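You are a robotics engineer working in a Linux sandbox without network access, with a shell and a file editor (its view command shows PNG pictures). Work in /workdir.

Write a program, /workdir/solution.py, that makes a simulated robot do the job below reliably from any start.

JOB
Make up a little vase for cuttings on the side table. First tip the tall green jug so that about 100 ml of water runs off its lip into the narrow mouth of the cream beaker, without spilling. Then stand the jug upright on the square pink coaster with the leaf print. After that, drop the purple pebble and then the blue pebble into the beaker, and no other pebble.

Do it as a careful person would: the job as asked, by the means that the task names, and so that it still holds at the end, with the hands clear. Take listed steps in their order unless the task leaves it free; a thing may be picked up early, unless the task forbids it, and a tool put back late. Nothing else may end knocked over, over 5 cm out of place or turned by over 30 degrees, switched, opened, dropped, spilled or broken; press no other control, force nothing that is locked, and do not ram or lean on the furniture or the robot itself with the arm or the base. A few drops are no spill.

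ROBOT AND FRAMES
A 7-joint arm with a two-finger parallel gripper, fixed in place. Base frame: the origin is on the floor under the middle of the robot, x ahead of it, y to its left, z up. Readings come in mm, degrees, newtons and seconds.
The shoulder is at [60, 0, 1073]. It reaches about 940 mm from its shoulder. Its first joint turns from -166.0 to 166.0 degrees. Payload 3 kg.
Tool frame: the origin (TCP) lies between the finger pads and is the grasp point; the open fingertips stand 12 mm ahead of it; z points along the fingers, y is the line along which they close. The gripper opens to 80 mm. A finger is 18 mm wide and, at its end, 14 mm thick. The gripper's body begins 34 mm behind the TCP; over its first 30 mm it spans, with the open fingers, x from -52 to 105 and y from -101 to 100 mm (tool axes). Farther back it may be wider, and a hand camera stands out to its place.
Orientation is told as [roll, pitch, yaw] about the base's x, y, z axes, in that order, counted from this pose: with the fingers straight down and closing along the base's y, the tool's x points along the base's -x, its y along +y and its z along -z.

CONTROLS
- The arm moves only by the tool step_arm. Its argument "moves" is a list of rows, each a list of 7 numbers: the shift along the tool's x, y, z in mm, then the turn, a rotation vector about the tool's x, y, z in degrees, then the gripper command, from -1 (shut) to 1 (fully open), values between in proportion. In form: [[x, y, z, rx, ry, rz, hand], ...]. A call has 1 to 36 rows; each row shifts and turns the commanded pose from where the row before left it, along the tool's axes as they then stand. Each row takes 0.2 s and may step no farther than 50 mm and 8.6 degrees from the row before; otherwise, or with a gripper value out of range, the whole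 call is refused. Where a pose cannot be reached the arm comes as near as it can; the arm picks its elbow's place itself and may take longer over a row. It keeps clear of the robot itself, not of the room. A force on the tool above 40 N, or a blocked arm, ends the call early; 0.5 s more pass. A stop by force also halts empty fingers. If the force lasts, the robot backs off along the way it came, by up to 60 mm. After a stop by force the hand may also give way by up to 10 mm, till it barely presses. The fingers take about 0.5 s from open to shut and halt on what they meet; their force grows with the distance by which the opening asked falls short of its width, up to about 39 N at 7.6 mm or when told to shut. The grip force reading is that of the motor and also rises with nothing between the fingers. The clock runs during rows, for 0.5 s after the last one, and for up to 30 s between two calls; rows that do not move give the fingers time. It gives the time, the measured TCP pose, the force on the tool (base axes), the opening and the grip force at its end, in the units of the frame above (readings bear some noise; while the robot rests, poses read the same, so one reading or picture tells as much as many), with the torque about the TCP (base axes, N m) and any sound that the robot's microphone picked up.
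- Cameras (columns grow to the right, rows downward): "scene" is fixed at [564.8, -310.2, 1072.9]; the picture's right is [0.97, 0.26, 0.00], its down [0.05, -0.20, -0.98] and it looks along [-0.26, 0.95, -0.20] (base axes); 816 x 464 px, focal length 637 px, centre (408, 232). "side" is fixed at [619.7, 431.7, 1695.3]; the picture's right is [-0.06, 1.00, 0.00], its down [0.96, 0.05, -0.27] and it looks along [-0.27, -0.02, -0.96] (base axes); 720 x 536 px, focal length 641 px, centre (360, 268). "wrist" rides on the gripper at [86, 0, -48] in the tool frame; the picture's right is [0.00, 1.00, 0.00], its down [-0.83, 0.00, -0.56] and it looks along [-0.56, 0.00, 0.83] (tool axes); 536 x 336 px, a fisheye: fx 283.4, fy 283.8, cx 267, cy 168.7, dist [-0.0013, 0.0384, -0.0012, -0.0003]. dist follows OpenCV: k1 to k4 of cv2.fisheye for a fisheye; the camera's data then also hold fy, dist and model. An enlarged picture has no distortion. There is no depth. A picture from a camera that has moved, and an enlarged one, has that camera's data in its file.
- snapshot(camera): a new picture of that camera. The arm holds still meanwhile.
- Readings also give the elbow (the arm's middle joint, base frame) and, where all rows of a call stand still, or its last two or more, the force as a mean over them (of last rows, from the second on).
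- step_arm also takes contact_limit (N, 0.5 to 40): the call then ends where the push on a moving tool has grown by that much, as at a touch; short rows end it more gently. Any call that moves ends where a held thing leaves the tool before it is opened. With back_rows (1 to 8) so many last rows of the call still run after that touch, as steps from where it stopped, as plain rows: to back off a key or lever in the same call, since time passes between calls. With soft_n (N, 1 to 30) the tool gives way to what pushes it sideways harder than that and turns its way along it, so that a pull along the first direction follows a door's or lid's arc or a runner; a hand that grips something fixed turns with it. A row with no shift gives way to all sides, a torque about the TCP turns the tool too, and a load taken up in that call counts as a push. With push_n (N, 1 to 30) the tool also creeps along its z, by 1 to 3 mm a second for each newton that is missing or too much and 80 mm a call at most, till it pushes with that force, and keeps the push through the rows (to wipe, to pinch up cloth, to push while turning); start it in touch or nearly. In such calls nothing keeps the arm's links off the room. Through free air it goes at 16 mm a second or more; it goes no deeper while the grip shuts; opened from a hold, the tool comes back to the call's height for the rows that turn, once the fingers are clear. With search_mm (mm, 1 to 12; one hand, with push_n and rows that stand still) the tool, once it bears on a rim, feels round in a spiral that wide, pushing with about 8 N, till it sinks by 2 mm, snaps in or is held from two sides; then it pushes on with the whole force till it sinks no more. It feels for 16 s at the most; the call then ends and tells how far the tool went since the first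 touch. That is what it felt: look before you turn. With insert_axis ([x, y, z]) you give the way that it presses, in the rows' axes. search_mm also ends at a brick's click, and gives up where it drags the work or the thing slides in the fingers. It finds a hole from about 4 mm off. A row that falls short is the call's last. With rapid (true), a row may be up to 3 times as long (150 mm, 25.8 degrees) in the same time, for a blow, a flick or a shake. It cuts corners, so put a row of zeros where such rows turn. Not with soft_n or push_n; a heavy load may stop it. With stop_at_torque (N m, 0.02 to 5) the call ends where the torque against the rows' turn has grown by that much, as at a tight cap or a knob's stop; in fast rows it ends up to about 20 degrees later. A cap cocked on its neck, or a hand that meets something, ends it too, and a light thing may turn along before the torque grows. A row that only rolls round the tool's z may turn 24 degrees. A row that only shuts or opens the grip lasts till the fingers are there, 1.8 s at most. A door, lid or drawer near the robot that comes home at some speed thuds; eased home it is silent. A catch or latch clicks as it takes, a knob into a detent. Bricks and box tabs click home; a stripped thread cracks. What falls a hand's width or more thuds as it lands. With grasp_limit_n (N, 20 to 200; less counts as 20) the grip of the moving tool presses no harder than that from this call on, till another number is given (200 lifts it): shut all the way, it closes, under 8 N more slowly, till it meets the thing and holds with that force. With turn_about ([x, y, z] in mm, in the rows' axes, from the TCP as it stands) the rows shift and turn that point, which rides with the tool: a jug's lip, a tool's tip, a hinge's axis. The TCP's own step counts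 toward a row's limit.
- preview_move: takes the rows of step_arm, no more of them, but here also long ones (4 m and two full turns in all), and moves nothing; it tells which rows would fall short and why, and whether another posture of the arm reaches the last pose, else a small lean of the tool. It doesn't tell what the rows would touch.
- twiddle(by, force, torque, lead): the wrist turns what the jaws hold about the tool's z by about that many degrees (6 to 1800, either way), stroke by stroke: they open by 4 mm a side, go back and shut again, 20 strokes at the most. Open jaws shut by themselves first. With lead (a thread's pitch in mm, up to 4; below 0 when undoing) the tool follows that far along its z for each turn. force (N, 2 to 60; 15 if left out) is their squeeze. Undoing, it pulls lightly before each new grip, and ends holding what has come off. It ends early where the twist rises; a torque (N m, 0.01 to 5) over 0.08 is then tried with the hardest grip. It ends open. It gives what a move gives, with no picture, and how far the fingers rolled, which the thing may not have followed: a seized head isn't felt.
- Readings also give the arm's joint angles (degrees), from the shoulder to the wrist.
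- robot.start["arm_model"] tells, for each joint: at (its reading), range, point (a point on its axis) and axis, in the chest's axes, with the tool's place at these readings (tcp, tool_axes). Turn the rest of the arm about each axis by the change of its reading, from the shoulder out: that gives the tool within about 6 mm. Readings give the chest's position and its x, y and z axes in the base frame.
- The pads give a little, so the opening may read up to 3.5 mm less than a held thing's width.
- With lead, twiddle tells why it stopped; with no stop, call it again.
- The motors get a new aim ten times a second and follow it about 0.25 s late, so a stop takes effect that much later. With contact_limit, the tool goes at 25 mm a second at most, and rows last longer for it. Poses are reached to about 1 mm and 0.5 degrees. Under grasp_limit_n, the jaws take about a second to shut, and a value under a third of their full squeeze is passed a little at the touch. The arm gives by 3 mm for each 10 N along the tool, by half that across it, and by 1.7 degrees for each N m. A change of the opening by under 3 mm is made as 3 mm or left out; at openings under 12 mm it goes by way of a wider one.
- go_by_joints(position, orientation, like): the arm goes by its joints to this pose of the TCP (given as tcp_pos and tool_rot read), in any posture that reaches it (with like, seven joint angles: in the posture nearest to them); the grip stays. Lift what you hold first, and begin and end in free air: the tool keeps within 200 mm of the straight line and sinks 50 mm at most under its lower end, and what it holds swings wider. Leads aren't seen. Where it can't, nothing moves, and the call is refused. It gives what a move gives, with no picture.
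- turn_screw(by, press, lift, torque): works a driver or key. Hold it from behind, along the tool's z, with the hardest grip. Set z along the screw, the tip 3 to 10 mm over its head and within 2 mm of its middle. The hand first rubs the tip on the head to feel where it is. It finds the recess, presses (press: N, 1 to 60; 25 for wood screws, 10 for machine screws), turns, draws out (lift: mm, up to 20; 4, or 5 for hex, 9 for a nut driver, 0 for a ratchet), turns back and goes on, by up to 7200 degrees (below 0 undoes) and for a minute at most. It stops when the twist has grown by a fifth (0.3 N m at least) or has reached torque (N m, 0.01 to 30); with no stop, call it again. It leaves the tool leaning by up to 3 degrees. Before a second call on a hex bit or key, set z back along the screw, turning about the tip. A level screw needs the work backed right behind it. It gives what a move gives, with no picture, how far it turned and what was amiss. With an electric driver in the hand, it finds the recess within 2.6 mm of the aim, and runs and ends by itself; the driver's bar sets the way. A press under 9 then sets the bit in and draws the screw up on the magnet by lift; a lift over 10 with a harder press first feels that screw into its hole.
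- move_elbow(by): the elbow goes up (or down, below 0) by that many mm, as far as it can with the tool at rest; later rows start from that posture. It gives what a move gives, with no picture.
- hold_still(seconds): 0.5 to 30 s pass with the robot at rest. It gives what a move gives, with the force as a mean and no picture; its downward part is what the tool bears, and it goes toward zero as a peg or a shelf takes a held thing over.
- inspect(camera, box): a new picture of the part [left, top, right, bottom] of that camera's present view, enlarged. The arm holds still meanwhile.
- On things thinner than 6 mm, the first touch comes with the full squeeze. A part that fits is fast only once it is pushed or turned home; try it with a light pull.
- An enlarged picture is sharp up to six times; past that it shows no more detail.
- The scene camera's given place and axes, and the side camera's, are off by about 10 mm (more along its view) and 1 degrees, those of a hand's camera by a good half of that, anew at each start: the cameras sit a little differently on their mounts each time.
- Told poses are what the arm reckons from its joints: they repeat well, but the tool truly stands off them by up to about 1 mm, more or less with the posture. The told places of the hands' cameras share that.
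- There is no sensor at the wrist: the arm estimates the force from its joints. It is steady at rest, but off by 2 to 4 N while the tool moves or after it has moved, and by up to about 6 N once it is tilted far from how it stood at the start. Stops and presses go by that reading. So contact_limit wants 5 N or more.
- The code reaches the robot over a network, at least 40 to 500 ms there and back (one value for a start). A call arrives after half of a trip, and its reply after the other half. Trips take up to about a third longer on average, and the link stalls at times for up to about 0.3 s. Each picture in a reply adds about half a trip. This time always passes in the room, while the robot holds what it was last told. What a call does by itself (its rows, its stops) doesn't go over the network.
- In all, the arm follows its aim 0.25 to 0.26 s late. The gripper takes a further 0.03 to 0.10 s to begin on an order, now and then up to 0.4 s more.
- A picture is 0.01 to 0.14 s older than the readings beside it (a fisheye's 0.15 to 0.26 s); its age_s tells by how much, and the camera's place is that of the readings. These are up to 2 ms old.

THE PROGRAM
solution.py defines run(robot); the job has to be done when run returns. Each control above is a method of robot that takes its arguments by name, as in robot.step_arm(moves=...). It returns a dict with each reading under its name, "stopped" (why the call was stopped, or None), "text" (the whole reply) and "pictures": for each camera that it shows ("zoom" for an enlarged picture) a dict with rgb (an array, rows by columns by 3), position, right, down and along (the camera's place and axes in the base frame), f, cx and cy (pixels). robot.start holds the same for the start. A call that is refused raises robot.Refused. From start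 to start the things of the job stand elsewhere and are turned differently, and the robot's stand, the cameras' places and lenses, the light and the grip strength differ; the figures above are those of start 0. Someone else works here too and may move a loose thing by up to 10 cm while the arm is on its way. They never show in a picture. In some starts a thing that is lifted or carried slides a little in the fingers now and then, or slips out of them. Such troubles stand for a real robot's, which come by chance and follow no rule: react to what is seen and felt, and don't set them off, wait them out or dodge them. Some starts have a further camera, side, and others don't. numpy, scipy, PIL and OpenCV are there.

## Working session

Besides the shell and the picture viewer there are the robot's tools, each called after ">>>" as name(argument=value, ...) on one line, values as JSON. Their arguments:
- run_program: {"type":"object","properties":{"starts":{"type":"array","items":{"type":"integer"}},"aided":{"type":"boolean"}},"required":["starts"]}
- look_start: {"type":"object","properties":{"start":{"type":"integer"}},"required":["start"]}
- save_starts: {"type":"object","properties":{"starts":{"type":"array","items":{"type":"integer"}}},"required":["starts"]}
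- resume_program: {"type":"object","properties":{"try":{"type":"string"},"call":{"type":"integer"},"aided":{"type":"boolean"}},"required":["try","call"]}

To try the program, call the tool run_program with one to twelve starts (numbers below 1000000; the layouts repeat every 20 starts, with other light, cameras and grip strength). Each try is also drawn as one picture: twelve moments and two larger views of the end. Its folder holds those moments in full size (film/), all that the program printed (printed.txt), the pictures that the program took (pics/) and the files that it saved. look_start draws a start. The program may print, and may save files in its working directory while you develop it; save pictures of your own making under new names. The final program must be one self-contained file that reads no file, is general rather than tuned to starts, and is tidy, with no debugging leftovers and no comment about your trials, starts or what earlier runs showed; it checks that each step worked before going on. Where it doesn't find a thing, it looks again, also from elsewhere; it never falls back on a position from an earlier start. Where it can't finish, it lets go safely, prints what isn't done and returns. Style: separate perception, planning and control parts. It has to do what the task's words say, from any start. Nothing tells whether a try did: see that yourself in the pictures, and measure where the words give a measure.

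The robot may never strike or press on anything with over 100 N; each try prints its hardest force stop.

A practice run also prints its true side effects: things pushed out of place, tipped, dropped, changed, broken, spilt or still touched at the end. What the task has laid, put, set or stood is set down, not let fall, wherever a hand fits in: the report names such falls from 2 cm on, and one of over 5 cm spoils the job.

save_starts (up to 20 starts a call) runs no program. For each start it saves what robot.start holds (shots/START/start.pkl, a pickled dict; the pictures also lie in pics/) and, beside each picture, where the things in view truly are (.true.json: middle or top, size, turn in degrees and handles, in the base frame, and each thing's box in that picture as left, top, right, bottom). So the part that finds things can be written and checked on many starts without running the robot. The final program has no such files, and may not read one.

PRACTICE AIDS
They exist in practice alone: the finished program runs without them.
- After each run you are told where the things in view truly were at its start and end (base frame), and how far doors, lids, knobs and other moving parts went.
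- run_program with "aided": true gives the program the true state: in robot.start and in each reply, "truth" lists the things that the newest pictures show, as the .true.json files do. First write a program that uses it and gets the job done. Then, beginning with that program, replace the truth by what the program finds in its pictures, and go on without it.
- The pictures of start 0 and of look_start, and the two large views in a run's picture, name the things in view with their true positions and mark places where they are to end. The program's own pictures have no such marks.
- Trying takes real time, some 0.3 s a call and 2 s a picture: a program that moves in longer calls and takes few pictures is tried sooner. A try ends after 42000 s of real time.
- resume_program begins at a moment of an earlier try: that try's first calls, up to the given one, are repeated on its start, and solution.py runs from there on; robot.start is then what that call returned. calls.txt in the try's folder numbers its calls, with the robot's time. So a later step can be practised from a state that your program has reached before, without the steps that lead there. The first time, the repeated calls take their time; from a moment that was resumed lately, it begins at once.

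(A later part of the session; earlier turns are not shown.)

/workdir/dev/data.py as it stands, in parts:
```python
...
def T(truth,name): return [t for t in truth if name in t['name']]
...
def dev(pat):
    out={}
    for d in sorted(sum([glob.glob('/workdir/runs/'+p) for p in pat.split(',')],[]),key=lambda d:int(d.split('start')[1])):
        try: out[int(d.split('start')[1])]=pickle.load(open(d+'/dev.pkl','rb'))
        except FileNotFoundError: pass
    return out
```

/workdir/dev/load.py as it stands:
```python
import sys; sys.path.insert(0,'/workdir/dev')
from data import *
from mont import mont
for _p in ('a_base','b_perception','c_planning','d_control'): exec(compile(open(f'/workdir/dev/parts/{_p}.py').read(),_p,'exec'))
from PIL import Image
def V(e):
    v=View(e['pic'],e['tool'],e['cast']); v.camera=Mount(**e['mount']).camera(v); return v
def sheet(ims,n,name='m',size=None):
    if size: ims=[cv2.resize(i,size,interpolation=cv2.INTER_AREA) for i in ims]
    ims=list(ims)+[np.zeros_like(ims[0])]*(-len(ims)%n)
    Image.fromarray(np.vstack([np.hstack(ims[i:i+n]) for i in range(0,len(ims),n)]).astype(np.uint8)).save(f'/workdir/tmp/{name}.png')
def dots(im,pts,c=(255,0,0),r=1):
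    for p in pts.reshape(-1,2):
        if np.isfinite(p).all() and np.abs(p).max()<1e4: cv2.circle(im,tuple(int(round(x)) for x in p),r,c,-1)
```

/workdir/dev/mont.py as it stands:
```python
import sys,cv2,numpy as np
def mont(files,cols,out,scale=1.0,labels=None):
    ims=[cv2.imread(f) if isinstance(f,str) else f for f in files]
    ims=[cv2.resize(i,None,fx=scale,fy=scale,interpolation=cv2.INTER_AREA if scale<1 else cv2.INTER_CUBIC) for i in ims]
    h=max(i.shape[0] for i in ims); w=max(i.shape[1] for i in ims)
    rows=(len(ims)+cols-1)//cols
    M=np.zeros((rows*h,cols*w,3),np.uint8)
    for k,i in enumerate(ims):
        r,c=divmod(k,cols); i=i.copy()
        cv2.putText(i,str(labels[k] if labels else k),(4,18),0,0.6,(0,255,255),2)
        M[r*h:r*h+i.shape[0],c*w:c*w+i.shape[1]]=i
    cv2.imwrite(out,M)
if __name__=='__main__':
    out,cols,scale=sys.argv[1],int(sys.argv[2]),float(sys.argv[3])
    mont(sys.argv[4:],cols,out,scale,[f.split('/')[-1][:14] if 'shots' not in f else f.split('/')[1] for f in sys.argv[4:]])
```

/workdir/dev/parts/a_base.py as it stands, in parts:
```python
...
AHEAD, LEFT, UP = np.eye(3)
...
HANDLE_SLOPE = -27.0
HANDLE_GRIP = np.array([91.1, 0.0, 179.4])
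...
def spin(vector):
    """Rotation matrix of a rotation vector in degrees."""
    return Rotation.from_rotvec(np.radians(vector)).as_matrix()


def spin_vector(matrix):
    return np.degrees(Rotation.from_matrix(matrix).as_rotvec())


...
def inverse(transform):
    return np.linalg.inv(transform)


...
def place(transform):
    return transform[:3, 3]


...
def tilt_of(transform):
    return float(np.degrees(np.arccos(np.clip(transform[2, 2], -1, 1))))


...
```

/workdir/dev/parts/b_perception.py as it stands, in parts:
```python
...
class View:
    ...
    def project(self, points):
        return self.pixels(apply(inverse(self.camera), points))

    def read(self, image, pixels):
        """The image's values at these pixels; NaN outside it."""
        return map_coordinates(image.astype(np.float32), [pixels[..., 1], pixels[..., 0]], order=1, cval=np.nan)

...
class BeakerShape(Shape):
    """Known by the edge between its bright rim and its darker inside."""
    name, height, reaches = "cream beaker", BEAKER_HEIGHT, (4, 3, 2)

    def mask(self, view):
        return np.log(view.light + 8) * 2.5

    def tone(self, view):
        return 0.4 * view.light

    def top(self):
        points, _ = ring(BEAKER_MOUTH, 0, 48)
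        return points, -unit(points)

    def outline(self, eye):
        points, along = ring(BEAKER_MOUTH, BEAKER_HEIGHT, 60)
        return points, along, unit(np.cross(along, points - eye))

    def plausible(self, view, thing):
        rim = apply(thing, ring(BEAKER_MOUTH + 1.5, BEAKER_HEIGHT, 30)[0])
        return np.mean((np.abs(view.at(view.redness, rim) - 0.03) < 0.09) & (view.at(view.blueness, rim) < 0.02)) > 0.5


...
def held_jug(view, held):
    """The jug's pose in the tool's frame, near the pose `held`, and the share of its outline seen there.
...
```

>>> run_program(starts=[0,1,2,5,6,8,10,12,14,15,17,19], aided=true)

```text
start 0: the program ran to its end; ended at 103 s after 67 calls; force stops 0; side effects: enamel jug tipped; enamel jug is still touched; picture: runs/031_start0/film.png
truly, at the start (base frame, mm): enamel jug middle [512.0, 413.0, 805.0], turned 135.0 degrees; stoneware beaker middle [415.0, 521.0, 732.0], turned 84.0 degrees; printed coaster middle [647.0, 566.0, 692.0], turned -70.0 degrees; polished pebble middle [340.0, 421.0, 699.0], turned -94.0 degrees; polished pebble middle [286.0, 482.0, 699.0], turned 102.0 degrees
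truly, at the end (base frame, mm): enamel jug middle [385.0, 395.0, 892.0], turned 121.0 degrees; stoneware beaker middle [415.0, 521.0, 732.0], turned 83.0 degrees; printed coaster middle [647.0, 566.0, 692.0], turned -70.0 degrees; polished pebble middle [353.0, 447.0, 699.0], turned -91.0 degrees; polished pebble middle [286.0, 482.0, 699.0], turned 102.0 degrees; polished pebble middle [460.0, 672.0, 699.0], turned -135.0 degrees; side table middle [489.0, 517.0, 347.0], turned -135.0 degrees
fill 267 [10.77  0.07 29.17  0.06] z 690.4 ['pi', 'cr', 'gr', 'pu', 'bl', 'gr']
lvl 0 31.8 0.01; STOP pour/pour_portion/follow/drive 97.0 stopped in row 20: the held thing left the tool; the commanded pose is now the measured on
trouble@ pour/pour_portion/follow/drive 97 stopped in row 20: the held thing left the tool; the commanded pose is
Stopped, because stopped in row 20: the held thing left the tool; the commanded pose is now the measured one. Not done: pour about 100 ml into the beaker; stand the jug on the coaster; drop the purple pebble into the beaker; drop the blue pebble into the beaker.
t 102.8 F 22.9

start 1: the program ran to its end; ended at 239 s after 134 calls; force stops 0; side effects: my beaker was pushed out of place; my beaker is still touched; picture: runs/031_start1/film.png
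truly, at the start (base frame, mm): enamel jug middle [553.0, 356.0, 805.0], turned 115.0 degrees; stoneware beaker middle [458.0, 571.0, 732.0], turned -119.0 degrees; printed coaster middle [608.0, 614.0, 692.0], turned 57.0 degrees; polished pebble middle [387.0, 375.0, 699.0], turned -173.0 degrees; polished pebble middle [450.0, 461.0, 699.0], turned 169.0 degrees
truly, at the end (base frame, mm): enamel jug middle [599.0, 586.0, 810.0], turned 155.0 degrees; stoneware beaker middle [458.0, 572.0, 1023.0], turned -119.0 degrees; printed coaster middle [608.0, 614.0, 692.0], turned 57.0 degrees; polished pebble middle [387.0, 375.0, 699.0], turned -173.0 degrees; polished pebble middle [450.0, 461.0, 699.0], turned 169.0 degrees; polished pebble middle [503.0, 644.0, 699.0], turned -135.0 degrees
fill 232 [11.31  0.08 26.83  0.07] z 690.0 ['pi', 'cr', 'gr', 'pu', 'bl', 'gr']
lvl 0 24.1 0.01; pour 232 75 82.5 90.8; lvl 81 31.6 0.15; pour 158 19 85.8 90.8; lvl 89 33.8 0.14; pour 130 11 87.1 91.5; lvl 122 43.2 0.14; The beaker holds about 122 ml.
stand [ 0.89  2.3  52.  ]
trouble@ dump/swing/drive/_logged 238 the robot refused a call: it found no way there; nothing moved
Stopped, because the robot refused a call: it found no way there; nothing moved. Not done: drop the purple pebble into the beaker; drop the blue pebble into the beaker.
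t 238.9 F 23.2

start 2: the program ran to its end; ended at 248 s after 153 calls; force stops 0; side effects: none; picture: runs/031_start2/film.png
truly, at the start (base frame, mm): enamel jug middle [546.0, 364.0, 805.0], turned 135.0 degrees; stoneware beaker middle [451.0, 487.0, 732.0], turned 99.0 degrees; printed coaster middle [657.0, 520.0, 692.0], turned -28.0 degrees; polished pebble middle [386.0, 407.0, 699.0], turned -89.0 degrees; polished pebble middle [352.0, 460.0, 699.0], turned -138.0 degrees
truly, at the end (base frame, mm): enamel jug middle [641.0, 498.0, 810.0], turned 145.0 degrees; stoneware beaker middle [451.0, 487.0, 732.0], turned 99.0 degrees; printed coaster middle [657.0, 520.0, 692.0], turned -28.0 degrees; polished pebble middle [458.0, 469.0, 710.0], turned 171.0 degrees; polished pebble middle [451.0, 494.0, 705.0], turned -137.0 degrees; polished pebble middle [494.0, 623.0, 699.0], turned -135.0 degrees; side table middle [522.0, 467.0, 347.0], turned -135.0 degrees
fill 229 [11.41  0.11 26.68  0.07] z 689.4 ['pi', 'cr', 'gr', 'pu', 'bl', 'gr']
lvl 0 24.2 0.00; pour 229 75 82.7 91.0; lvl 63 26.5 0.17; pour 152 37 86.1 92.4; lvl 113 40.8 0.15; The beaker holds about 113 ml.
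stand [  0.8    0.54 184.  ]
The job is done.
t 248.2 F 39.2

start 5: the program ran to its end; ended at 321 s after 171 calls; force stops 0; side effects: none; picture: runs/031_start5/film.png
truly, at the start (base frame, mm): enamel jug middle [461.0, 220.0, 805.0], turned 135.0 degrees; stoneware beaker middle [358.0, 422.0, 732.0], turned -144.0 degrees; printed coaster middle [597.0, 334.0, 692.0], turned 132.0 degrees; polished pebble middle [417.0, 359.0, 699.0], turned -55.0 degrees; polished pebble middle [276.0, 284.0, 699.0], turned 47.0 degrees; polished pebble middle [409.0, 479.0, 699.0], turned -135.0 degrees
truly, at the end (base frame, mm): enamel jug middle [583.0, 311.0, 810.0], turned 150.0 degrees; stoneware beaker middle [358.0, 422.0, 732.0], turned -144.0 degrees; printed coaster middle [597.0, 334.0, 692.0], turned 132.0 degrees; polished pebble middle [369.0, 410.0, 706.0], turned -134.0 degrees; polished pebble middle [346.0, 421.0, 706.0], turned 40.0 degrees; polished pebble middle [409.0, 479.0, 699.0], turned -135.0 degrees
fill 255 [10.52  0.15 27.92  0.07] z 689.4 ['gr', 'pi', 'cr', 'pu', 'bl', 'gr']
lvl 0 33.2 0.01; pour 255 75 81.6 89.8; lvl 91 34.5 0.16; The beaker holds about 91 ml.
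stand [  0.88   0.4  136.  ]
trouble@ drop_pebble/take_pebble/pebble_in_place 188 the purple pebble is not where it was
STOP drop_pebble/release_pebble/move/follow/drive 214.4 stopped in row 4: the held thing left the tool; the commanded pose is now the measured one
trouble@ drop_pebble/release_pebble/move/follow/drive 214 stopped in row 4: the held thing left the tool; the commanded pose is 
STOP drop_pebble/release_pebble/move/follow/drive 238.4 stopped in row 7: the held thing left the tool; the commanded pose is now the measured one
trouble@ drop_pebble/release_pebble/move/follow/drive 238 stopped in row 7: the held thing left the tool; the commanded pose is 
The job is done.
t 320.4 F 33.3

start 6: the program ran to its end; ended at 287 s after 176 calls; force stops 0; side effects: none; picture: runs/031_start6/film.png
truly, at the start (base frame, mm): enamel jug middle [526.0, 425.0, 805.0], turned -47.0 degrees; stoneware beaker middle [344.0, 610.0, 732.0], turned -142.0 degrees; printed coaster middle [594.0, 675.0, 692.0], turned -6.0 degrees; polished pebble middle [462.0, 540.0, 699.0], turned 3.0 degrees; polished pebble middle [384.0, 529.0, 699.0], turned 82.0 degrees
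truly, at the end (base frame, mm): enamel jug middle [583.0, 649.0, 810.0], turned 156.0 degrees; stoneware beaker middle [344.0, 609.0, 732.0], turned -142.0 degrees; printed coaster middle [594.0, 675.0, 692.0], turned -6.0 degrees; polished pebble middle [335.0, 618.0, 703.0], turned 37.0 degrees; polished pebble middle [355.0, 597.0, 708.0], turned -15.0 degrees; polished pebble middle [469.0, 719.0, 699.0], turned -135.0 degrees
fill 248 [10.45  0.09 27.3   0.08] z 689.2 ['pi', 'cr', 'gr', 'pu', 'bl', 'gr']
lvl 0 19.7 0.01; pour 248 75 81.9 90.1; lvl 89 33.8 0.15; pour 175 11 85.0 89.3; lvl 109 39.7 0.15; The beaker holds about 109 ml.
stand [  0.97   1.07 156.  ]
trouble@ drop_pebble/take_pebble/pebble_in_place 215 the purple pebble is not where it was
The job is done.
t 287.3 F 26.4

start 8: the program ran to its end; ended at 187 s after 100 calls; force stops 0; side effects: my beaker was pushed out of place; my beaker is still touched; picture: runs/031_start8/film.png
truly, at the start (base frame, mm): enamel jug middle [644.0, 404.0, 805.0], turned 135.0 degrees; stoneware beaker middle [475.0, 543.0, 732.0], turned -115.0 degrees; printed coaster middle [739.0, 534.0, 692.0], turned 142.0 degrees; polished pebble middle [577.0, 478.0, 699.0], turned -65.0 degrees; polished pebble middle [484.0, 400.0, 699.0], turned -2.0 degrees
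truly, at the end (base frame, mm): enamel jug middle [722.0, 513.0, 810.0], turned 142.0 degrees; stoneware beaker middle [476.0, 544.0, 1023.0], turned -114.0 degrees; printed coaster middle [739.0, 534.0, 692.0], turned 142.0 degrees; polished pebble middle [577.0, 478.0, 699.0], turned -65.0 degrees; polished pebble middle [484.0, 400.0, 699.0], turned -2.0 degrees; polished pebble middle [593.0, 663.0, 699.0], turned -135.0 degrees
fill 216 [ 8.15  0.07 22.32  0.05] z 689.5 ['gr', 'pi', 'cr', 'pu', 'bl', 'gr']
lvl 0 11.5 0.01; pour 216 75 83.2 91.6; lvl 93 35.0 0.13; The beaker holds about 93 ml.
stand [  0.87   0.78 144.  ]
trouble@ dump/swing/drive/_logged 185 the robot refused a call: it found no way there; nothing moved
Stopped, because the robot refused a call: it found no way there; nothing moved. Not done: drop the purple pebble into the beaker; drop the blue pebble into the beaker.
t 186.8 F 22.1

start 10: the program ran to its end; ended at 195 s after 120 calls; force stops 0; side effects: my beaker was pushed out of place; my beaker is still touched; picture: runs/031_start10/film.png
truly, at the start (base frame, mm): enamel jug middle [495.0, 254.0, 805.0], turned 135.0 degrees; stoneware beaker middle [366.0, 310.0, 732.0], turned -39.0 degrees; printed coaster middle [665.0, 375.0, 692.0], turned -6.0 degrees; polished pebble middle [419.0, 148.0, 699.0], turned -76.0 degrees; polished pebble middle [246.0, 327.0, 699.0], turned -93.0 degrees
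truly, at the end (base frame, mm): enamel jug middle [647.0, 356.0, 810.0], turned 136.0 degrees; stoneware beaker middle [367.0, 311.0, 1023.0], turned -38.0 degrees; printed coaster middle [665.0, 375.0, 692.0], turned -6.0 degrees; polished pebble middle [419.0, 148.0, 699.0], turned -76.0 degrees; polished pebble middle [246.0, 327.0, 699.0], turned -93.0 degrees; polished pebble middle [443.0, 513.0, 699.0], turned -135.0 degrees
fill 220 [ 9.52  0.1  24.02  0.09] z 689.7 ['pi', 'cr', 'gr', 'bl', 'gr', 'pu']
lvl 0 22.3 0.01; pour 220 75 83.0 91.4; lvl 62 26.3 0.19; pour 143 38 86.5 92.9; lvl 108 39.2 0.15; The beaker holds about 108 ml.
stand [0.88 0.67 0.  ]
trouble@ dump/swing/drive/_logged 194 the robot refused a call: it found no way there; nothing moved
Stopped, because the robot refused a call: it found no way there; nothing moved. Not done: drop the purple pebble into the beaker; drop the blue pebble into the beaker.
t 195.0 F 23.3

start 12: the program ran to its end; ended at 238 s after 152 calls; force stops 0; side effects: spilled 15 ml or g; something was spilt; picture: runs/031_start12/film.png
truly, at the start (base frame, mm): enamel jug middle [625.0, 455.0, 805.0], turned 135.0 degrees; stoneware beaker middle [415.0, 571.0, 732.0], turned -165.0 degrees; printed coaster middle [701.0, 600.0, 692.0], turned 51.0 degrees; polished pebble middle [520.0, 658.0, 699.0], turned 49.0 degrees; polished pebble middle [555.0, 548.0, 699.0], turned 15.0 degrees
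truly, at the end (base frame, mm): enamel jug middle [687.0, 578.0, 810.0], turned 147.0 degrees; stoneware beaker middle [415.0, 571.0, 732.0], turned -165.0 degrees; printed coaster middle [702.0, 600.0, 692.0], turned 51.0 degrees; polished pebble middle [407.0, 566.0, 703.0], turned 74.0 degrees; polished pebble middle [431.0, 582.0, 711.0], turned -120.0 degrees; polished pebble middle [573.0, 714.0, 699.0], turned -135.0 degrees; side table middle [601.0, 559.0, 347.0], turned -135.0 degrees
fill 242 [11.11  0.13 27.46  0.07] z 690.7 ['gr', 'pi', 'cr', 'pu', 'bl', 'gr']
lvl 0 25.3 0.00; pour 242 75 82.1 90.4; lvl 73 29.4 0.15; pour 167 27 85.4 90.9; lvl 103 37.8 0.15; The beaker holds about 103 ml.
stand [ 0.78  0.93 68.  ]
The job is done.
t 238.3 F 21.5

start 14: the program ran to its end; ended at 256 s after 169 calls; force stops 0; side effects: none; picture: runs/031_start14/film.png
truly, at the start (base frame, mm): enamel jug middle [532.0, 436.0, 805.0], turned -45.0 degrees; stoneware beaker middle [455.0, 583.0, 732.0], turned -3.0 degrees; printed coaster middle [698.0, 593.0, 692.0], turned -133.0 degrees; polished pebble middle [365.0, 447.0, 699.0], turned 32.0 degrees; polished pebble middle [324.0, 585.0, 699.0], turned 119.0 degrees
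truly, at the end (base frame, mm): enamel jug middle [682.0, 570.0, 810.0], turned 147.0 degrees; stoneware beaker middle [455.0, 583.0, 732.0], turned -3.0 degrees; printed coaster middle [698.0, 594.0, 692.0], turned -133.0 degrees; polished pebble middle [455.0, 583.0, 703.0], turned 26.0 degrees; polished pebble middle [445.0, 594.0, 718.0], turned 95.0 degrees; polished pebble middle [477.0, 711.0, 699.0], turned -135.0 degrees; side table middle [505.0, 556.0, 347.0], turned -135.0 degrees
fill 260 [10.48  0.1  28.28  0.05] z 689.2 ['pi', 'cr', 'gr', 'gr', 'pu', 'bl']
lvl 0 11.5 0.01; pour 260 75 81.4 89.6; lvl 93 34.9 0.13; The beaker holds about 93 ml.
stand [  0.95   1.69 452.  ]
trouble@ drop_pebble/take_pebble/find/travel/move 209 the arm fell short of its aim
trouble@ drop_pebble/take_pebble/find 216 the blue pebble is not to be seen
The job is done.
t 255.6 F 40.6

start 15: the program ran to its end; ended at 348 s after 193 calls; force stops 0; side effects: none; picture: runs/031_start15/film.png
truly, at the start (base frame, mm): enamel jug middle [509.0, 268.0, 805.0], turned 135.0 degrees; stoneware beaker middle [445.0, 385.0, 732.0], turned 125.0 degrees; printed coaster middle [656.0, 365.0, 692.0], turned -130.0 degrees; polished pebble middle [354.0, 344.0, 699.0], turned -15.0 degrees; polished pebble middle [301.0, 402.0, 699.0], turned -56.0 degrees; polished pebble middle [457.0, 527.0, 699.0], turned -135.0 degrees
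truly, at the end (base frame, mm): enamel jug middle [637.0, 345.0, 810.0], turned 135.0 degrees; stoneware beaker middle [445.0, 385.0, 732.0], turned 125.0 degrees; printed coaster middle [656.0, 365.0, 692.0], turned -130.0 degrees; polished pebble middle [444.0, 378.0, 703.0], turned 26.0 degrees; polished pebble middle [301.0, 402.0, 699.0], turned -56.0 degrees
fill 240 [ 9.7   0.09 25.83  0.08] z 690.3 ['pi', 'cr', 'gr', 'pu']
lvl 0 35.2 0.01; pour 240 75 82.2 90.5; lvl 69 28.4 0.14; pour 164 31 85.5 91.3; lvl 106 38.8 0.15; The beaker holds about 106 ml.
stand [0.91 0.76 8.  ]
trouble@ drop_pebble/take_pebble/find 248 the blue pebble is not to be seen
trouble@ drop_pebble/take_pebble/find 272 the blue pebble is not to be seen
trouble@ drop_pebble/take_pebble/find 297 the blue pebble is not to be seen
trouble@ drop_pebble/take_pebble/find 321 the blue pebble is not to be seen
trouble@ drop_pebble/take_pebble/find 346 the blue pebble is not to be seen
trouble@ drop_pebble 346 the blue pebble is not to be seen
Stopped, because the blue pebble is not to be seen. Not done: drop the blue pebble into the beaker.
t 347.4 F 21.6

start 17: the program ran to its end; ended at 183 s after 117 calls; force stops 0; side effects: my beaker was pushed out of place; my beaker is still touched; picture: runs/031_start17/film.png
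truly, at the start (base frame, mm): enamel jug middle [533.0, 363.0, 805.0], turned 135.0 degrees; stoneware beaker middle [383.0, 545.0, 733.0], turned 52.0 degrees; printed coaster middle [660.0, 494.0, 693.0], turned 90.0 degrees; polished pebble middle [385.0, 427.0, 699.0], turned -26.0 degrees; polished pebble middle [438.0, 452.0, 700.0], turned -58.0 degrees
truly, at the end (base frame, mm): enamel jug middle [643.0, 475.0, 810.0], turned 143.0 degrees; stoneware beaker middle [383.0, 544.0, 1023.0], turned 54.0 degrees; printed coaster middle [660.0, 494.0, 692.0], turned 90.0 degrees; polished pebble middle [385.0, 427.0, 699.0], turned -26.0 degrees; polished pebble middle [438.0, 452.0, 700.0], turned -58.0 degrees; polished pebble middle [481.0, 622.0, 700.0], turned -135.0 degrees
fill 230 [ 9.43  0.08 24.78  0.08] z 690.7 ['pi', 'gr', 'cr', 'pu', 'bl', 'gr']
lvl 0 35.6 0.01; pour 230 75 82.6 90.9; lvl 65 27.2 0.15; pour 154 35 86.0 92.1; lvl 108 39.4 0.14; The beaker holds about 108 ml.
stand [ 0.88  1.47 64.  ]
trouble@ dump/swing/drive/_logged 182 the robot refused a call: it found no way there; nothing moved
Stopped, because the robot refused a call: it found no way there; nothing moved. Not done: drop the purple pebble into the beaker; drop the blue pebble into the beaker.
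t 183.1 F 22.4

start 19: the program ran to its end; ended at 289 s after 159 calls; force stops 0; side effects: none; picture: runs/031_start19/film.png
truly, at the start (base frame, mm): enamel jug middle [532.0, 382.0, 805.0], turned -38.0 degrees; stoneware beaker middle [438.0, 528.0, 732.0], turned -150.0 degrees; printed coaster middle [602.0, 608.0, 692.0], turned -16.0 degrees; polished pebble middle [293.0, 544.0, 699.0], turned -109.0 degrees; polished pebble middle [324.0, 424.0, 699.0], turned 173.0 degrees
truly, at the end (base frame, mm): enamel jug middle [589.0, 585.0, 810.0], turned 152.0 degrees; stoneware beaker middle [438.0, 527.0, 732.0], turned -150.0 degrees; printed coaster middle [602.0, 608.0, 692.0], turned -16.0 degrees; polished pebble middle [436.0, 540.0, 703.0], turned -154.0 degrees; polished pebble middle [433.0, 511.0, 706.0], turned 171.0 degrees; polished pebble middle [455.0, 663.0, 699.0], turned -135.0 degrees; side table middle [483.0, 507.0, 347.0], turned -135.0 degrees
fill 249 [10.56  0.12 27.44  0.08] z 689.6 ['pi', 'cr', 'gr', 'pu', 'bl', 'gr']
lvl 0 12.2 0.01; pour 249 75 81.9 90.1; lvl 104 38.1 0.15; The beaker holds about 104 ml.
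stand [ 0.78  1.29 48.  ]
trouble@ drop_pebble/take_pebble/pebble_in_place 210 the purple pebble is not where it was
The job is done.
t 288.9 F 44.2
```

```bash
cd /workdir && cat > tmp/a1.py <<'EOF'
exec(open('dev/load.py').read())
D=dev('031*')
for s,(L,N) in D.items():
    print('start',s)
    out=[]
    for i,e in enumerate(L):
        if 'check_hold' in e['tag'] and e['truth']:
            t=T(e['truth'],'jug')
            if not t: continue
            # next entry's held = result of this fit
            h=L[i+1]['held'] if i+1<len(L) else None
            if h is None: continue
            p=place(inverse(h))-HANDLE_GRIP; j=e['tool']@h
            out.append('%s %.0f/%s o%.1f s%.1f y%.1f'%(e['tag'].split('/')[-2][:6],tilt_of(j),t[0].get('tilt'),e['opening'],22+p@(spin(-LEFT*HANDLE_SLOPE)@AHEAD),p[1]))
    print('   '+' | '.join(out))
EOF
python3 tmp/a1.py
```

```text
start 0
   grip_h 0/0 o12.0 s20.9 y-0.8 | take_j 15/15 o12.0 s19.8 y-1.1 | take_j 30/30 o12.0 s18.5 y-1.1 | peek 69/69 o13.2 s18.3 y-0.5 | pour_p 72/72 o14.0 s18.0 y-1.9 | pour_p 74/74 o14.0 s17.8 y-2.6
start 1
   grip_h 0/0 o11.9 s21.8 y-1.8 | take_j 15/14 o11.9 s22.1 y-2.0 | take_j 30/30 o11.9 s21.5 y-2.0 | peek 72/71 o12.6 s20.1 y-1.1 | pour_p 73/73 o12.6 s22.3 y-2.6 | pour_p 74/74 o12.6 s22.4 y-3.3 | pour_p 81/81 o12.9 s22.8 y-5.3 | pour_p 81/81 o12.9 s22.8 y-6.0 | peek 74/74 o12.9 s20.7 y-5.8 | pour_p 73/73 o12.9 s22.8 y-5.8 | pour_p 74/74 o12.9 s22.8 y-6.0 | pour_p 85/86 o12.9 s24.0 y-6.2 | pour_p 82/83 o13.6 s23.2 y-9.7 | peek 72/72 o14.0 s18.6 y-7.6 | pour_p 73/73 o14.0 s22.1 y-9.4 | pour_p 74/74 o14.0 s22.7 y-10.3 | pour_p 86/87 o14.3 s23.9 y-11.0 | pour_p 85/86 o14.3 s23.1 y-11.5 | peek 74/73 o14.3 s19.0 y-9.4 | peek 73/73 o14.3 s22.0 y-8.1 | put_ju 35/37 o11.9 s22.9 y-6.6
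start 2
   grip_h 1/0 o11.9 s22.3 y-0.5 | take_j 14/14 o11.9 s22.1 y-0.4 | take_j 30/30 o11.9 s21.6 y-0.5 | peek 72/71 o12.6 s21.6 y-0.4 | pour_p 73/73 o12.9 s21.2 y-1.5 | pour_p 74/74 o12.9 s21.4 y-1.8 | pour_p 82/82 o12.9 s21.6 y-2.1 | pour_p 80/80 o13.3 s21.3 y-3.6 | peek 74/74 o13.3 s20.7 y-3.4 | pour_p 74/74 o13.3 s21.2 y-3.2 | pour_p 74/74 o13.3 s21.2 y-3.3 | pour_p 86/86 o13.3 s20.4 y-3.1 | pour_p 84/84 o13.3 s21.7 y-3.5 | peek 74/73 o13.3 s20.7 y-3.3 | peek 74/74 o13.3 s22.3 y-3.0 | put_ju 30/30 o11.9 s22.3 y-2.8
start 5
   grip_h 0/0 o11.9 s20.8 y-0.8 | take_j 15/15 o11.9 s20.6 y-0.8 | take_j 30/29 o11.9 s20.1 y-0.6 | peek 71/71 o12.6 s20.1 y-0.6 | pour_p 72/72 o13.0 s21.5 y-2.6 | pour_p 74/74 o13.0 s22.4 y-2.5 | pour_p 81/81 o13.0 s21.2 y-2.6 | pour_p 80/80 o13.3 s23.1 y-3.4 | peek 74/74 o13.3 s22.6 y-3.2 | peek 72/72 o13.7 s20.6 y-1.9 | put_ju 32/32 o11.9 s22.0 y-4.1
start 6
   grip_h 0/0 o12.0 s20.2 y-0.7 | take_j 15/15 o12.0 s20.4 y-1.0 | take_j 30/30 o12.0 s20.9 y-0.6 | peek 71/72 o12.7 s20.0 y-0.7 | pour_p 73/74 o12.7 s22.7 y-1.2 | pour_p 74/75 o12.9 s22.9 y-2.0 | pour_p 82/82 o12.9 s21.0 y-2.4 | pour_p 80/80 o12.9 s20.4 y-2.9 | peek 74/75 o12.9 s20.4 y-2.5 | pour_p 74/75 o12.9 s21.6 y-2.8 | pour_p 74/75 o12.9 s20.4 y-3.0 | pour_p 85/85 o12.9 s20.9 y-3.1 | pour_p 84/84 o12.9 s20.1 y-3.1 | peek 74/75 o12.9 s19.9 y-2.8 | peek 74/74 o12.9 s21.2 y-1.5 | put_ju 29/30 o12.0 s20.2 y-1.8
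start 8
   grip_h 0/0 o12.0 s20.8 y-0.6 | take_j 15/15 o12.0 s21.0 y-0.6 | take_j 29/30 o12.0 s21.0 y-0.3 | peek 72/71 o12.6 s19.5 y-0.0 | pour_p 72/73 o13.0 s22.0 y-3.2 | pour_p 74/75 o12.8 s21.5 y-3.4 | pour_p 83/84 o12.8 s22.3 y-3.4 | pour_p 82/82 o12.8 s22.0 y-3.9 | peek 75/75 o12.8 s20.0 y-3.2 | peek 74/74 o12.8 s19.3 y-2.5 | put_ju 29/29 o12.0 s21.1 y-2.2
start 10
   grip_h 1/0 o12.1 s21.3 y-1.3 | take_j 14/13 o12.1 s18.3 y-0.8 | take_j 30/30 o12.1 s17.1 y-1.3 | peek 71/70 o12.8 s17.6 y-1.1 | pour_p 71/71 o13.6 s15.8 y-3.9 | pour_p 72/71 o14.3 s16.4 y-4.6 | pour_p 83/82 o14.3 s16.4 y-4.5 | pour_p 81/81 o14.3 s16.0 y-4.8 | peek 74/73 o14.3 s17.1 y-4.4 | pour_p 74/74 o14.3 s16.8 y-4.8 | pour_p 74/74 o14.3 s16.2 y-5.0 | pour_p 86/86 o14.3 s16.4 y-4.9 | pour_p 85/84 o14.3 s15.7 y-5.3 | peek 74/73 o14.3 s17.2 y-4.8 | peek 74/74 o14.1 s16.3 y-4.1 | put_ju 33/33 o12.1 s17.5 y-3.4
start 12
   grip_h 1/0 o11.9 s23.4 y-0.9 | take_j 14/13 o11.9 s22.8 y-0.6 | take_j 30/29 o11.9 s22.8 y-0.4 | peek 73/72 o12.6 s22.5 y-0.0 | pour_p 73/72 o12.6 s22.8 y-2.1 | pour_p 73/73 o12.6 s23.6 y-3.2 | pour_p 82/81 o12.9 s24.5 y-4.3 | pour_p 80/80 o12.9 s24.6 y-5.2 | peek 74/72 o12.9 s22.3 y-4.1 | pour_p 73/73 o13.3 s23.1 y-4.4 | pour_p 74/73 o13.3 s24.1 y-4.7 | pour_p 85/84 o13.3 s24.2 y-4.8 | pour_p 83/83 o13.3 s25.3 y-5.1 | peek 74/73 o13.3 s22.3 y-4.3 | peek 73/72 o13.6 s22.5 y-3.1 | put_ju 32/31 o11.9 s23.5 y-2.5
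start 14
   grip_h 0/0 o12.0 s21.4 y-0.8 | take_j 15/15 o12.0 s20.7 y-1.0 | take_j 30/30 o12.0 s21.6 y-0.8 | peek 71/71 o12.7 s21.4 y-0.6 | pour_p 72/72 o13.3 s20.8 y-2.2 | pour_p 74/74 o13.3 s20.3 y-2.3 | pour_p 81/81 o13.3 s20.2 y-2.6 | pour_p 80/80 o13.3 s21.1 y-3.3 | peek 74/74 o13.3 s20.8 y-2.9 | peek 74/74 o13.3 s20.9 y-2.3 | put_ju 30/31 o12.0 s21.1 y-2.0
start 15
   grip_h 1/0 o12.2 s22.8 y-0.2 | take_j 14/14 o11.8 s23.5 y-0.3 | take_j 30/29 o11.8 s23.3 y-0.2 | peek 72/71 o12.5 s22.8 y-0.3 | pour_p 72/72 o12.9 s22.7 y-2.0 | pour_p 74/73 o12.9 s22.5 y-2.0 | pour_p 82/81 o12.9 s22.5 y-2.2 | pour_p 81/80 o12.9 s21.2 y-2.5 | peek 74/73 o12.9 s22.7 y-2.4 | pour_p 74/73 o12.9 s21.9 y-2.5 | pour_p 74/73 o12.9 s22.1 y-2.4 | pour_p 85/85 o12.9 s22.4 y-2.2 | pour_p 84/83 o12.9 s22.7 y-2.6 | peek 74/74 o12.9 s21.7 y-2.5 | peek 74/73 o12.9 s22.9 y-2.3 | put_ju 29/28 o11.8 s23.9 y-1.8
start 17
   grip_h 0/0 o12.1 s21.0 y-1.1 | take_j 15/14 o12.1 s20.9 y-0.9 | take_j 30/30 o12.1 s20.3 y-0.9 | peek 72/72 o12.3 s19.7 y-0.4 | pour_p 74/74 o12.5 s19.7 y-2.0 | pour_p 74/73 o12.5 s20.0 y-3.0 | pour_p 82/82 o12.8 s19.3 y-4.1 | pour_p 81/80 o12.8 s18.1 y-4.5 | peek 74/73 o12.8 s20.2 y-4.3 | pour_p 74/74 o12.8 s19.8 y-4.5 | pour_p 74/74 o12.8 s19.2 y-4.3 | pour_p 86/86 o12.8 s19.7 y-4.0 | pour_p 84/84 o12.8 s19.2 y-4.5 | peek 74/74 o12.8 s20.7 y-4.6 | peek 73/73 o12.8 s21.7 y-3.9 | put_ju 30/29 o12.1 s20.4 y-3.5
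start 19
   grip_h 0/0 o11.9 s19.4 y-0.7 | take_j 16/15 o12.2 s19.0 y-0.6 | take_j 29/29 o11.9 s19.0 y-0.7 | peek 71/70 o13.0 s18.9 y-0.6 | pour_p 72/73 o13.2 s22.7 y-2.2 | pour_p 74/75 o13.2 s23.8 y-2.3 | pour_p 82/83 o13.2 s23.2 y-2.4 | pour_p 80/81 o13.2 s21.5 y-2.8 | peek 74/74 o13.2 s19.5 y-3.0 | peek 74/74 o13.2 s19.6 y-2.6 | put_ju 30/31 o11.9 s20.7 y-2.6
```

View /workdir/runs/031_start12/film.png

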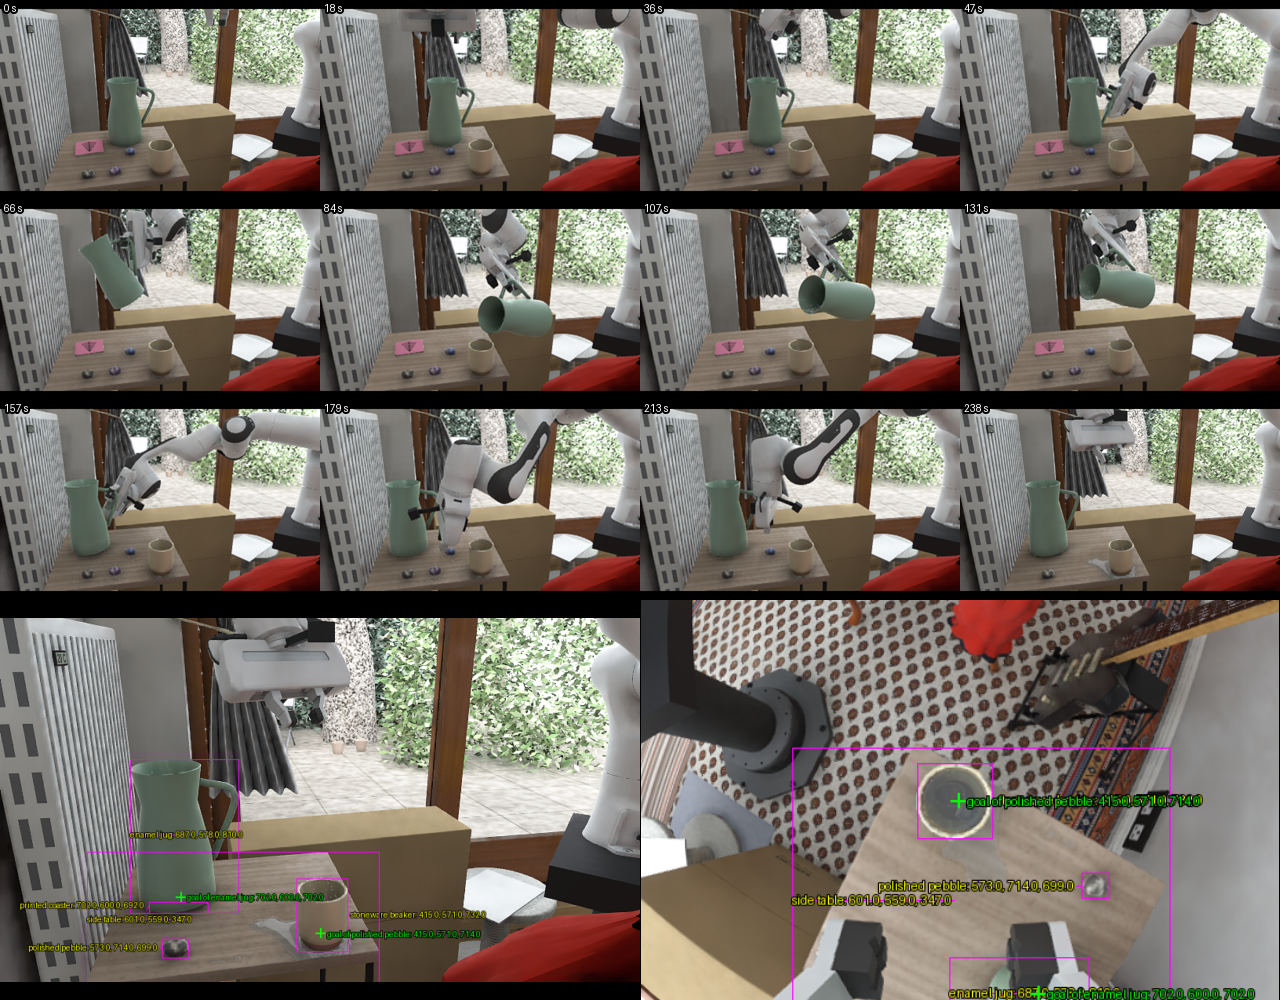

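```bash
cd /workdir && tail -32 runs/031_start12/calls.txt | cut -c1-200; cat > tmp/a2.py <<'EOF'
exec(open('dev/load.py').read())
D=dev('031*')
ims=[]
for s in (12,2,5,6,14,19):
    L,N=D[s]
    es=[e for e in L if e['tag']=='drop_pebble']
    for e in es:
        v=V(e); b=place(e['things']['cream beaker']); c=v.project(b+UP*40).astype(int)
        im=cv2.getRectSubPix(e['pic']['rgb'],(160,160),tuple(map(float,c))); im=cv2.resize(im,(320,320),interpolation=cv2.INTER_CUBIC)
        cv2.putText(im,str(s),(5,20),0,0.7,(255,0,0),2); ims.append(im)
sheet(ims,4)
EOF
python3 tmp/a2.py
```

```text
121 193.2 s hold_still
122 193.4 s snapshot
123 195.0 s step_arm
124 196.2 s hold_still
125 196.4 s snapshot
126 198.2 s step_arm
127 201.1 s step_arm
128 202.3 s hold_still
129 202.5 s snapshot
130 204.8 s step_arm
131 206.0 s hold_still
132 206.2 s snapshot
133 213.4 s step_arm
134 214.6 s hold_still
135 214.8 s snapshot
136 216.5 s step_arm
137 217.7 s hold_still
138 217.8 s snapshot
139 219.8 s step_arm
140 221.7 s step_arm
141 223.0 s step_arm
142 226.0 s step_arm
143 227.2 s hold_still
144 227.3 s snapshot
145 228.9 s step_arm
146 230.2 s hold_still
147 230.3 s snapshot
148 232.2 s step_arm
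149 235.9 s step_arm
150 237.1 s hold_still
151 237.3 s snapshot
152 238.3 s step_arm
```

View /workdir/tmp/m.png

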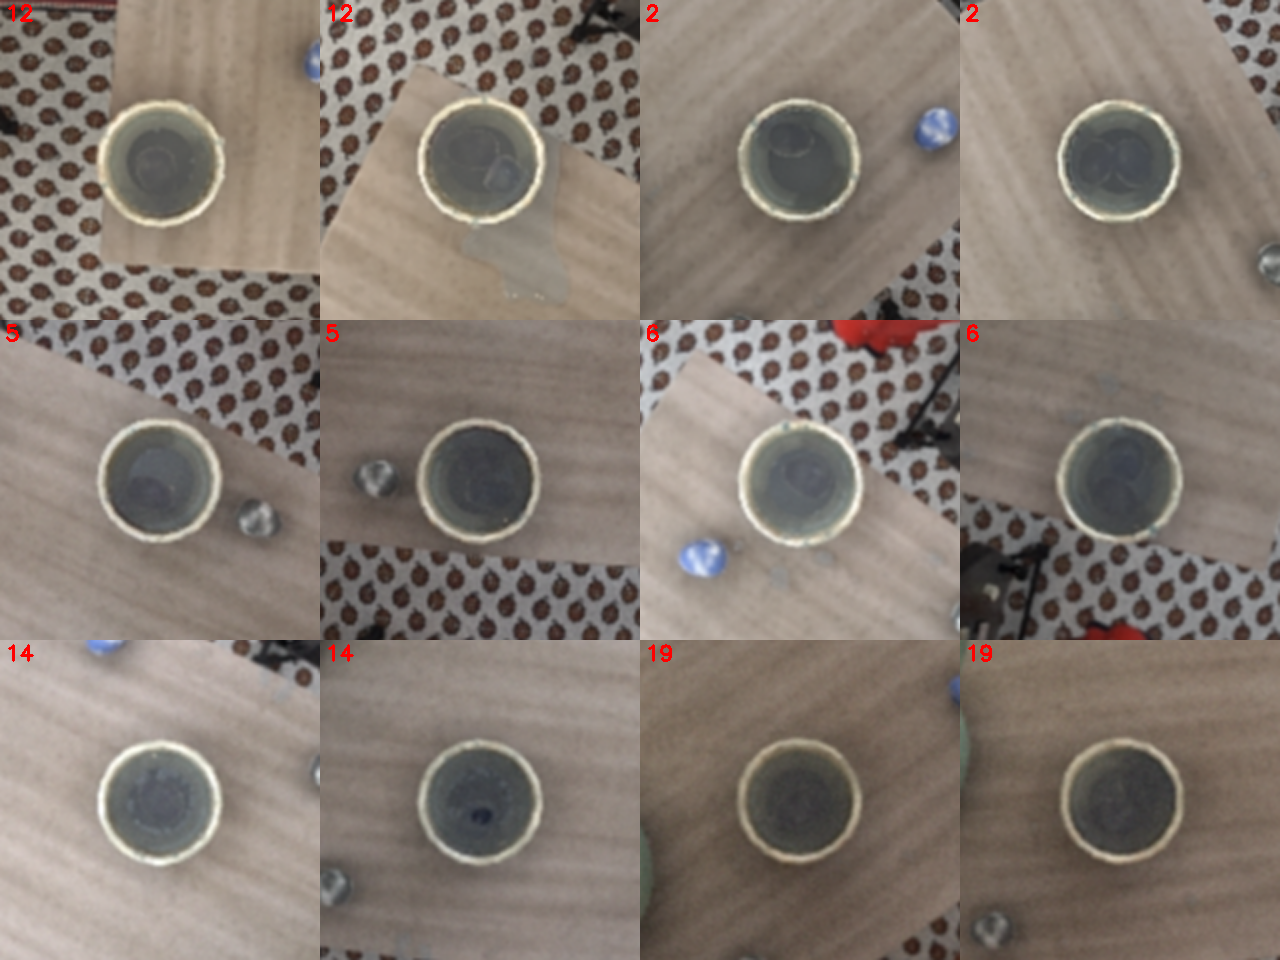

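```bash
cd /workdir && ls runs/031_start12 runs/031_start12/film; cat > tmp/a3.py <<'EOF'
exec(open('dev/load.py').read())
import glob
D=dev('031_start12'); L,N=D[12]
ims=[]
for e in L[-4:]:
    print(e['tag'],e['t'],np.round(place(e['tool']),1),e['opening'],[(t['name'][:8],t['centre'],t.get('tilt')) for t in e['truth'] if 'pebble' in t['name'] or 'beaker' in t['name']])
    ims.append(cv2.resize(e['pic']['rgb'],(804,504)))
f=sorted(glob.glob('runs/031_start12/film/*'))[-1]; im=np.array(Image.open(f).convert('RGB')); print(f,im.shape)
ims[0]=cv2.resize(im[290:458,400:668],(804,504),interpolation=cv2.INTER_CUBIC)
sheet(ims,2)
EOF
python3 tmp/a3.py
```

```text
runs/031_start12:
calls.txt
dev.pkl
film
film.png
pics
printed.txt
solution.py

runs/031_start12/film:
00_0s.png
01_18s.png
02_36s.png
03_47s.png
04_66s.png
05_84s.png
06_107s.png
07_131s.png
08_157s.png
09_179s.png
10_213s.png
11_238s.png
drop_pebble/take_pebble 217.7 [556.7 548.8 734.5] 49.7 [('stonewar', [415.0, 571.0, 732.0], 0), ('polished', [409.0, 566.0, 703.0], 0), ('polished', [555.0, 548.0, 699.0], 0), ('polished', [573.0, 714.0, 699.0], 0)]
drop_pebble/release_pebble 227.2 [415.2 571.6 830.7] 25.9 [('stonewar', [415.0, 571.0, 732.0], 0), ('polished', [409.0, 566.0, 703.0], 0), ('polished', [415.0, 572.0, 826.0], 1), ('polished', [573.0, 714.0, 699.0], 0)]
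drop_pebble/release_pebble 230.2 [414.5 569.9 791.7] 25.9 [('stonewar', [415.0, 571.0, 732.0], 0), ('polished', [409.0, 566.0, 703.0], 0), ('polished', [414.0, 570.0, 788.0], 0), ('polished', [573.0, 714.0, 699.0], 0)]
drop_pebble 237.1 [ 457.1  559.3 1022.7] 35.7 [('stonewar', [415.0, 571.0, 732.0], 0), ('polished', [407.0, 566.0, 703.0], 0), ('polished', [431.0, 582.0, 711.0], 100), ('polished', [573.0, 714.0, 699.0], 0)]
runs/031_start12/film/11_238s.png (400, 640, 3)
```

View /workdir/tmp/m.png

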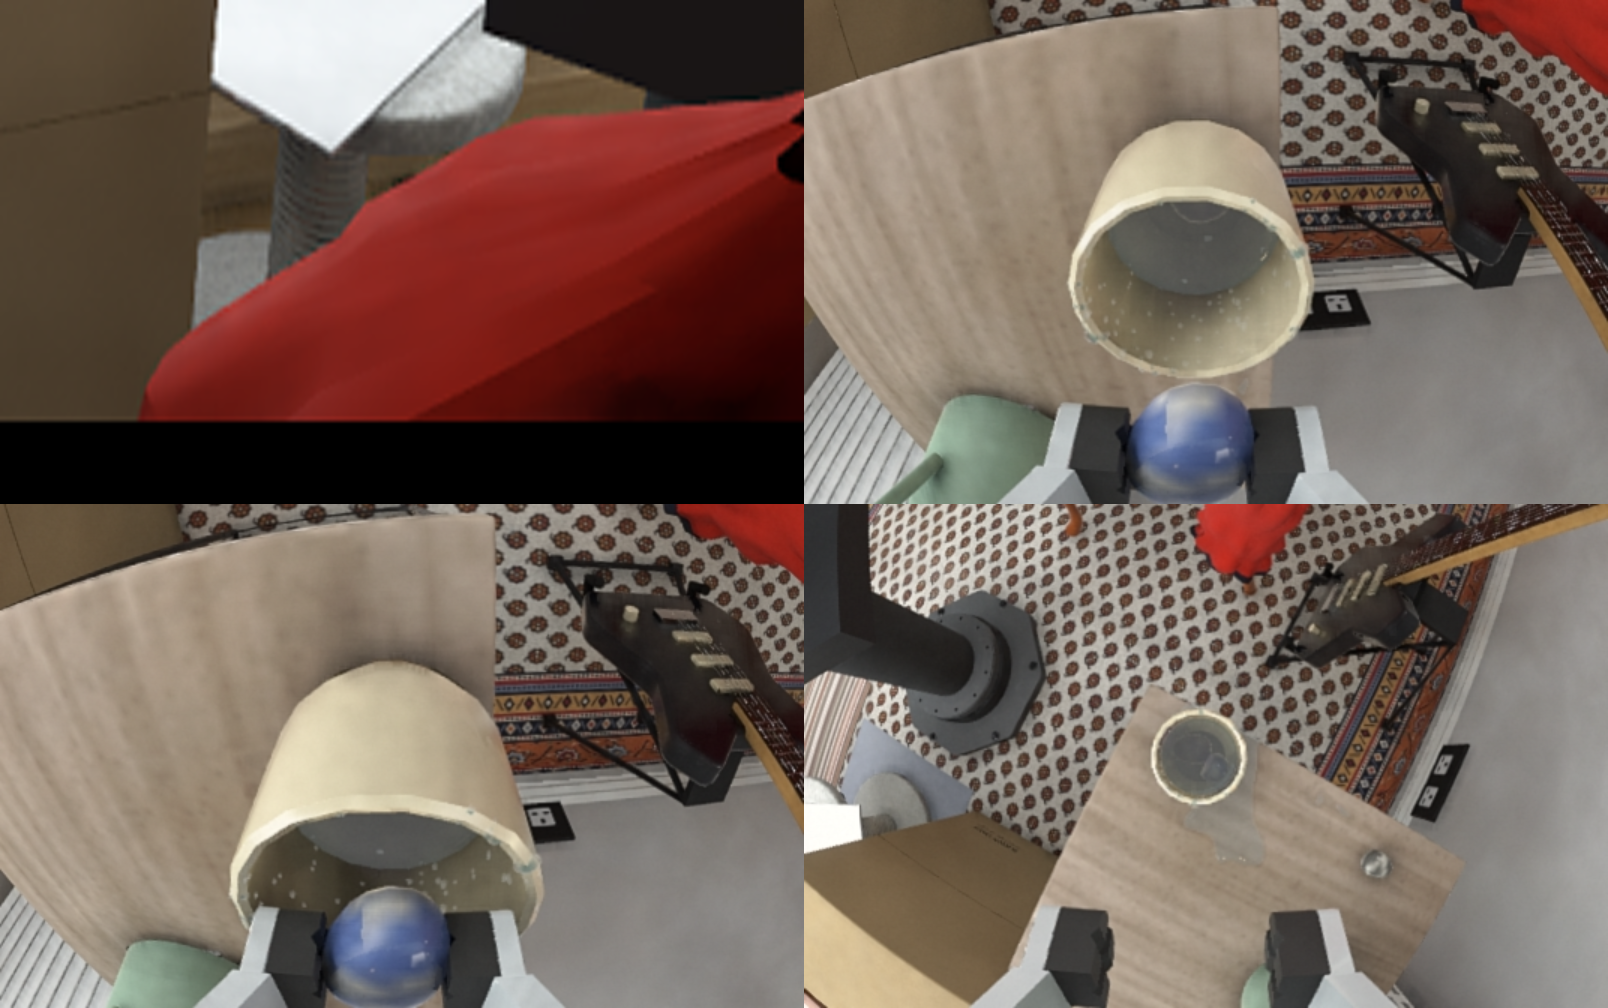

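```bash
cd /workdir && cat > tmp/a4.py <<'EOF'
exec(open('dev/load.py').read())
D=dev('031*')
ims=[]
for s,idx in ((0,(0,2,3,5,6)),(1,(0,3,6,12,17)),(10,(0,3,5,7,12)),(12,(0,3,5,7,12))):
    L,N=D[s]
    es=[e for e in L if 'check_hold' in e['tag']]
    for i in idx:
        e=es[i]; im=cv2.resize(e['pic']['rgb'][176:336,170:370],(320,256),interpolation=cv2.INTER_CUBIC)
        cv2.putText(im,'%d/%d o%.1f'%(s,i,e['opening']),(5,20),0,0.6,(255,0,0),2); ims.append(im)
sheet(ims,5)
L,N=D[0]; e=L[-1]; h,sh=held_jug(V(e),e['held']); print(place(inverse(h))-HANDLE_GRIP,e['opening'],T(e['truth'],'jug'))
for s in (2,12,15,8):
  L,N=D[s]; es=[e for e in L if 'check_hold' in e['tag']]; h0=es[1]['held']
  print(s,[np.round(spin_vector(h0[:3,:3].T@e['held'][:3,:3]),1).tolist() for e in es[2:10]])
EOF
python3 tmp/a4.py
```

```text
[-3.  -3.8  1.7] 14.0 [{'name': 'enamel jug', 'centre': [372.0, 383.0, 841.0], 'size': [130.0, 183.0, 230.0], 'yaw': 162.0, 'tilt': 81, 'foot_top_z': [725.0, 956.0]}]
2 [[-0.1, 0.1, 0.0], [0.1, 0.0, 0.0], [-0.3, 2.2, 0.0], [0.7, 3.4, -0.4], [0.9, 3.2, -0.6], [0.9, 3.5, -0.7], [1.2, 4.1, -1.4], [1.0, 4.1, -1.3]]
12 [[-0.2, -0.1, 0.1], [-0.2, -0.0, 0.2], [-1.2, 1.8, 0.3], [-0.8, 2.7, -0.5], [-0.4, 3.1, -1.0], [-0.1, 3.3, -1.4], [0.0, 3.6, -1.8], [-0.2, 3.5, -1.4]]
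15 [[-0.1, -0.1, -0.1], [-0.1, -0.4, -0.1], [-0.0, 1.4, -0.1], [1.2, 3.2, -0.9], [1.3, 2.9, -0.9], [1.2, 2.9, -0.9], [1.2, 2.7, -1.1], [1.5, 2.8, -1.1]]
8 [[-0.2, -0.9, 0.0], [-0.0, -0.2, 0.1], [-0.7, 2.2, 0.2], [3.0, 3.8, -1.0], [3.3, 3.5, -1.1], [3.3, 3.5, -0.9], [3.5, 3.5, -1.1], [3.5, 2.9, -0.9]]
```

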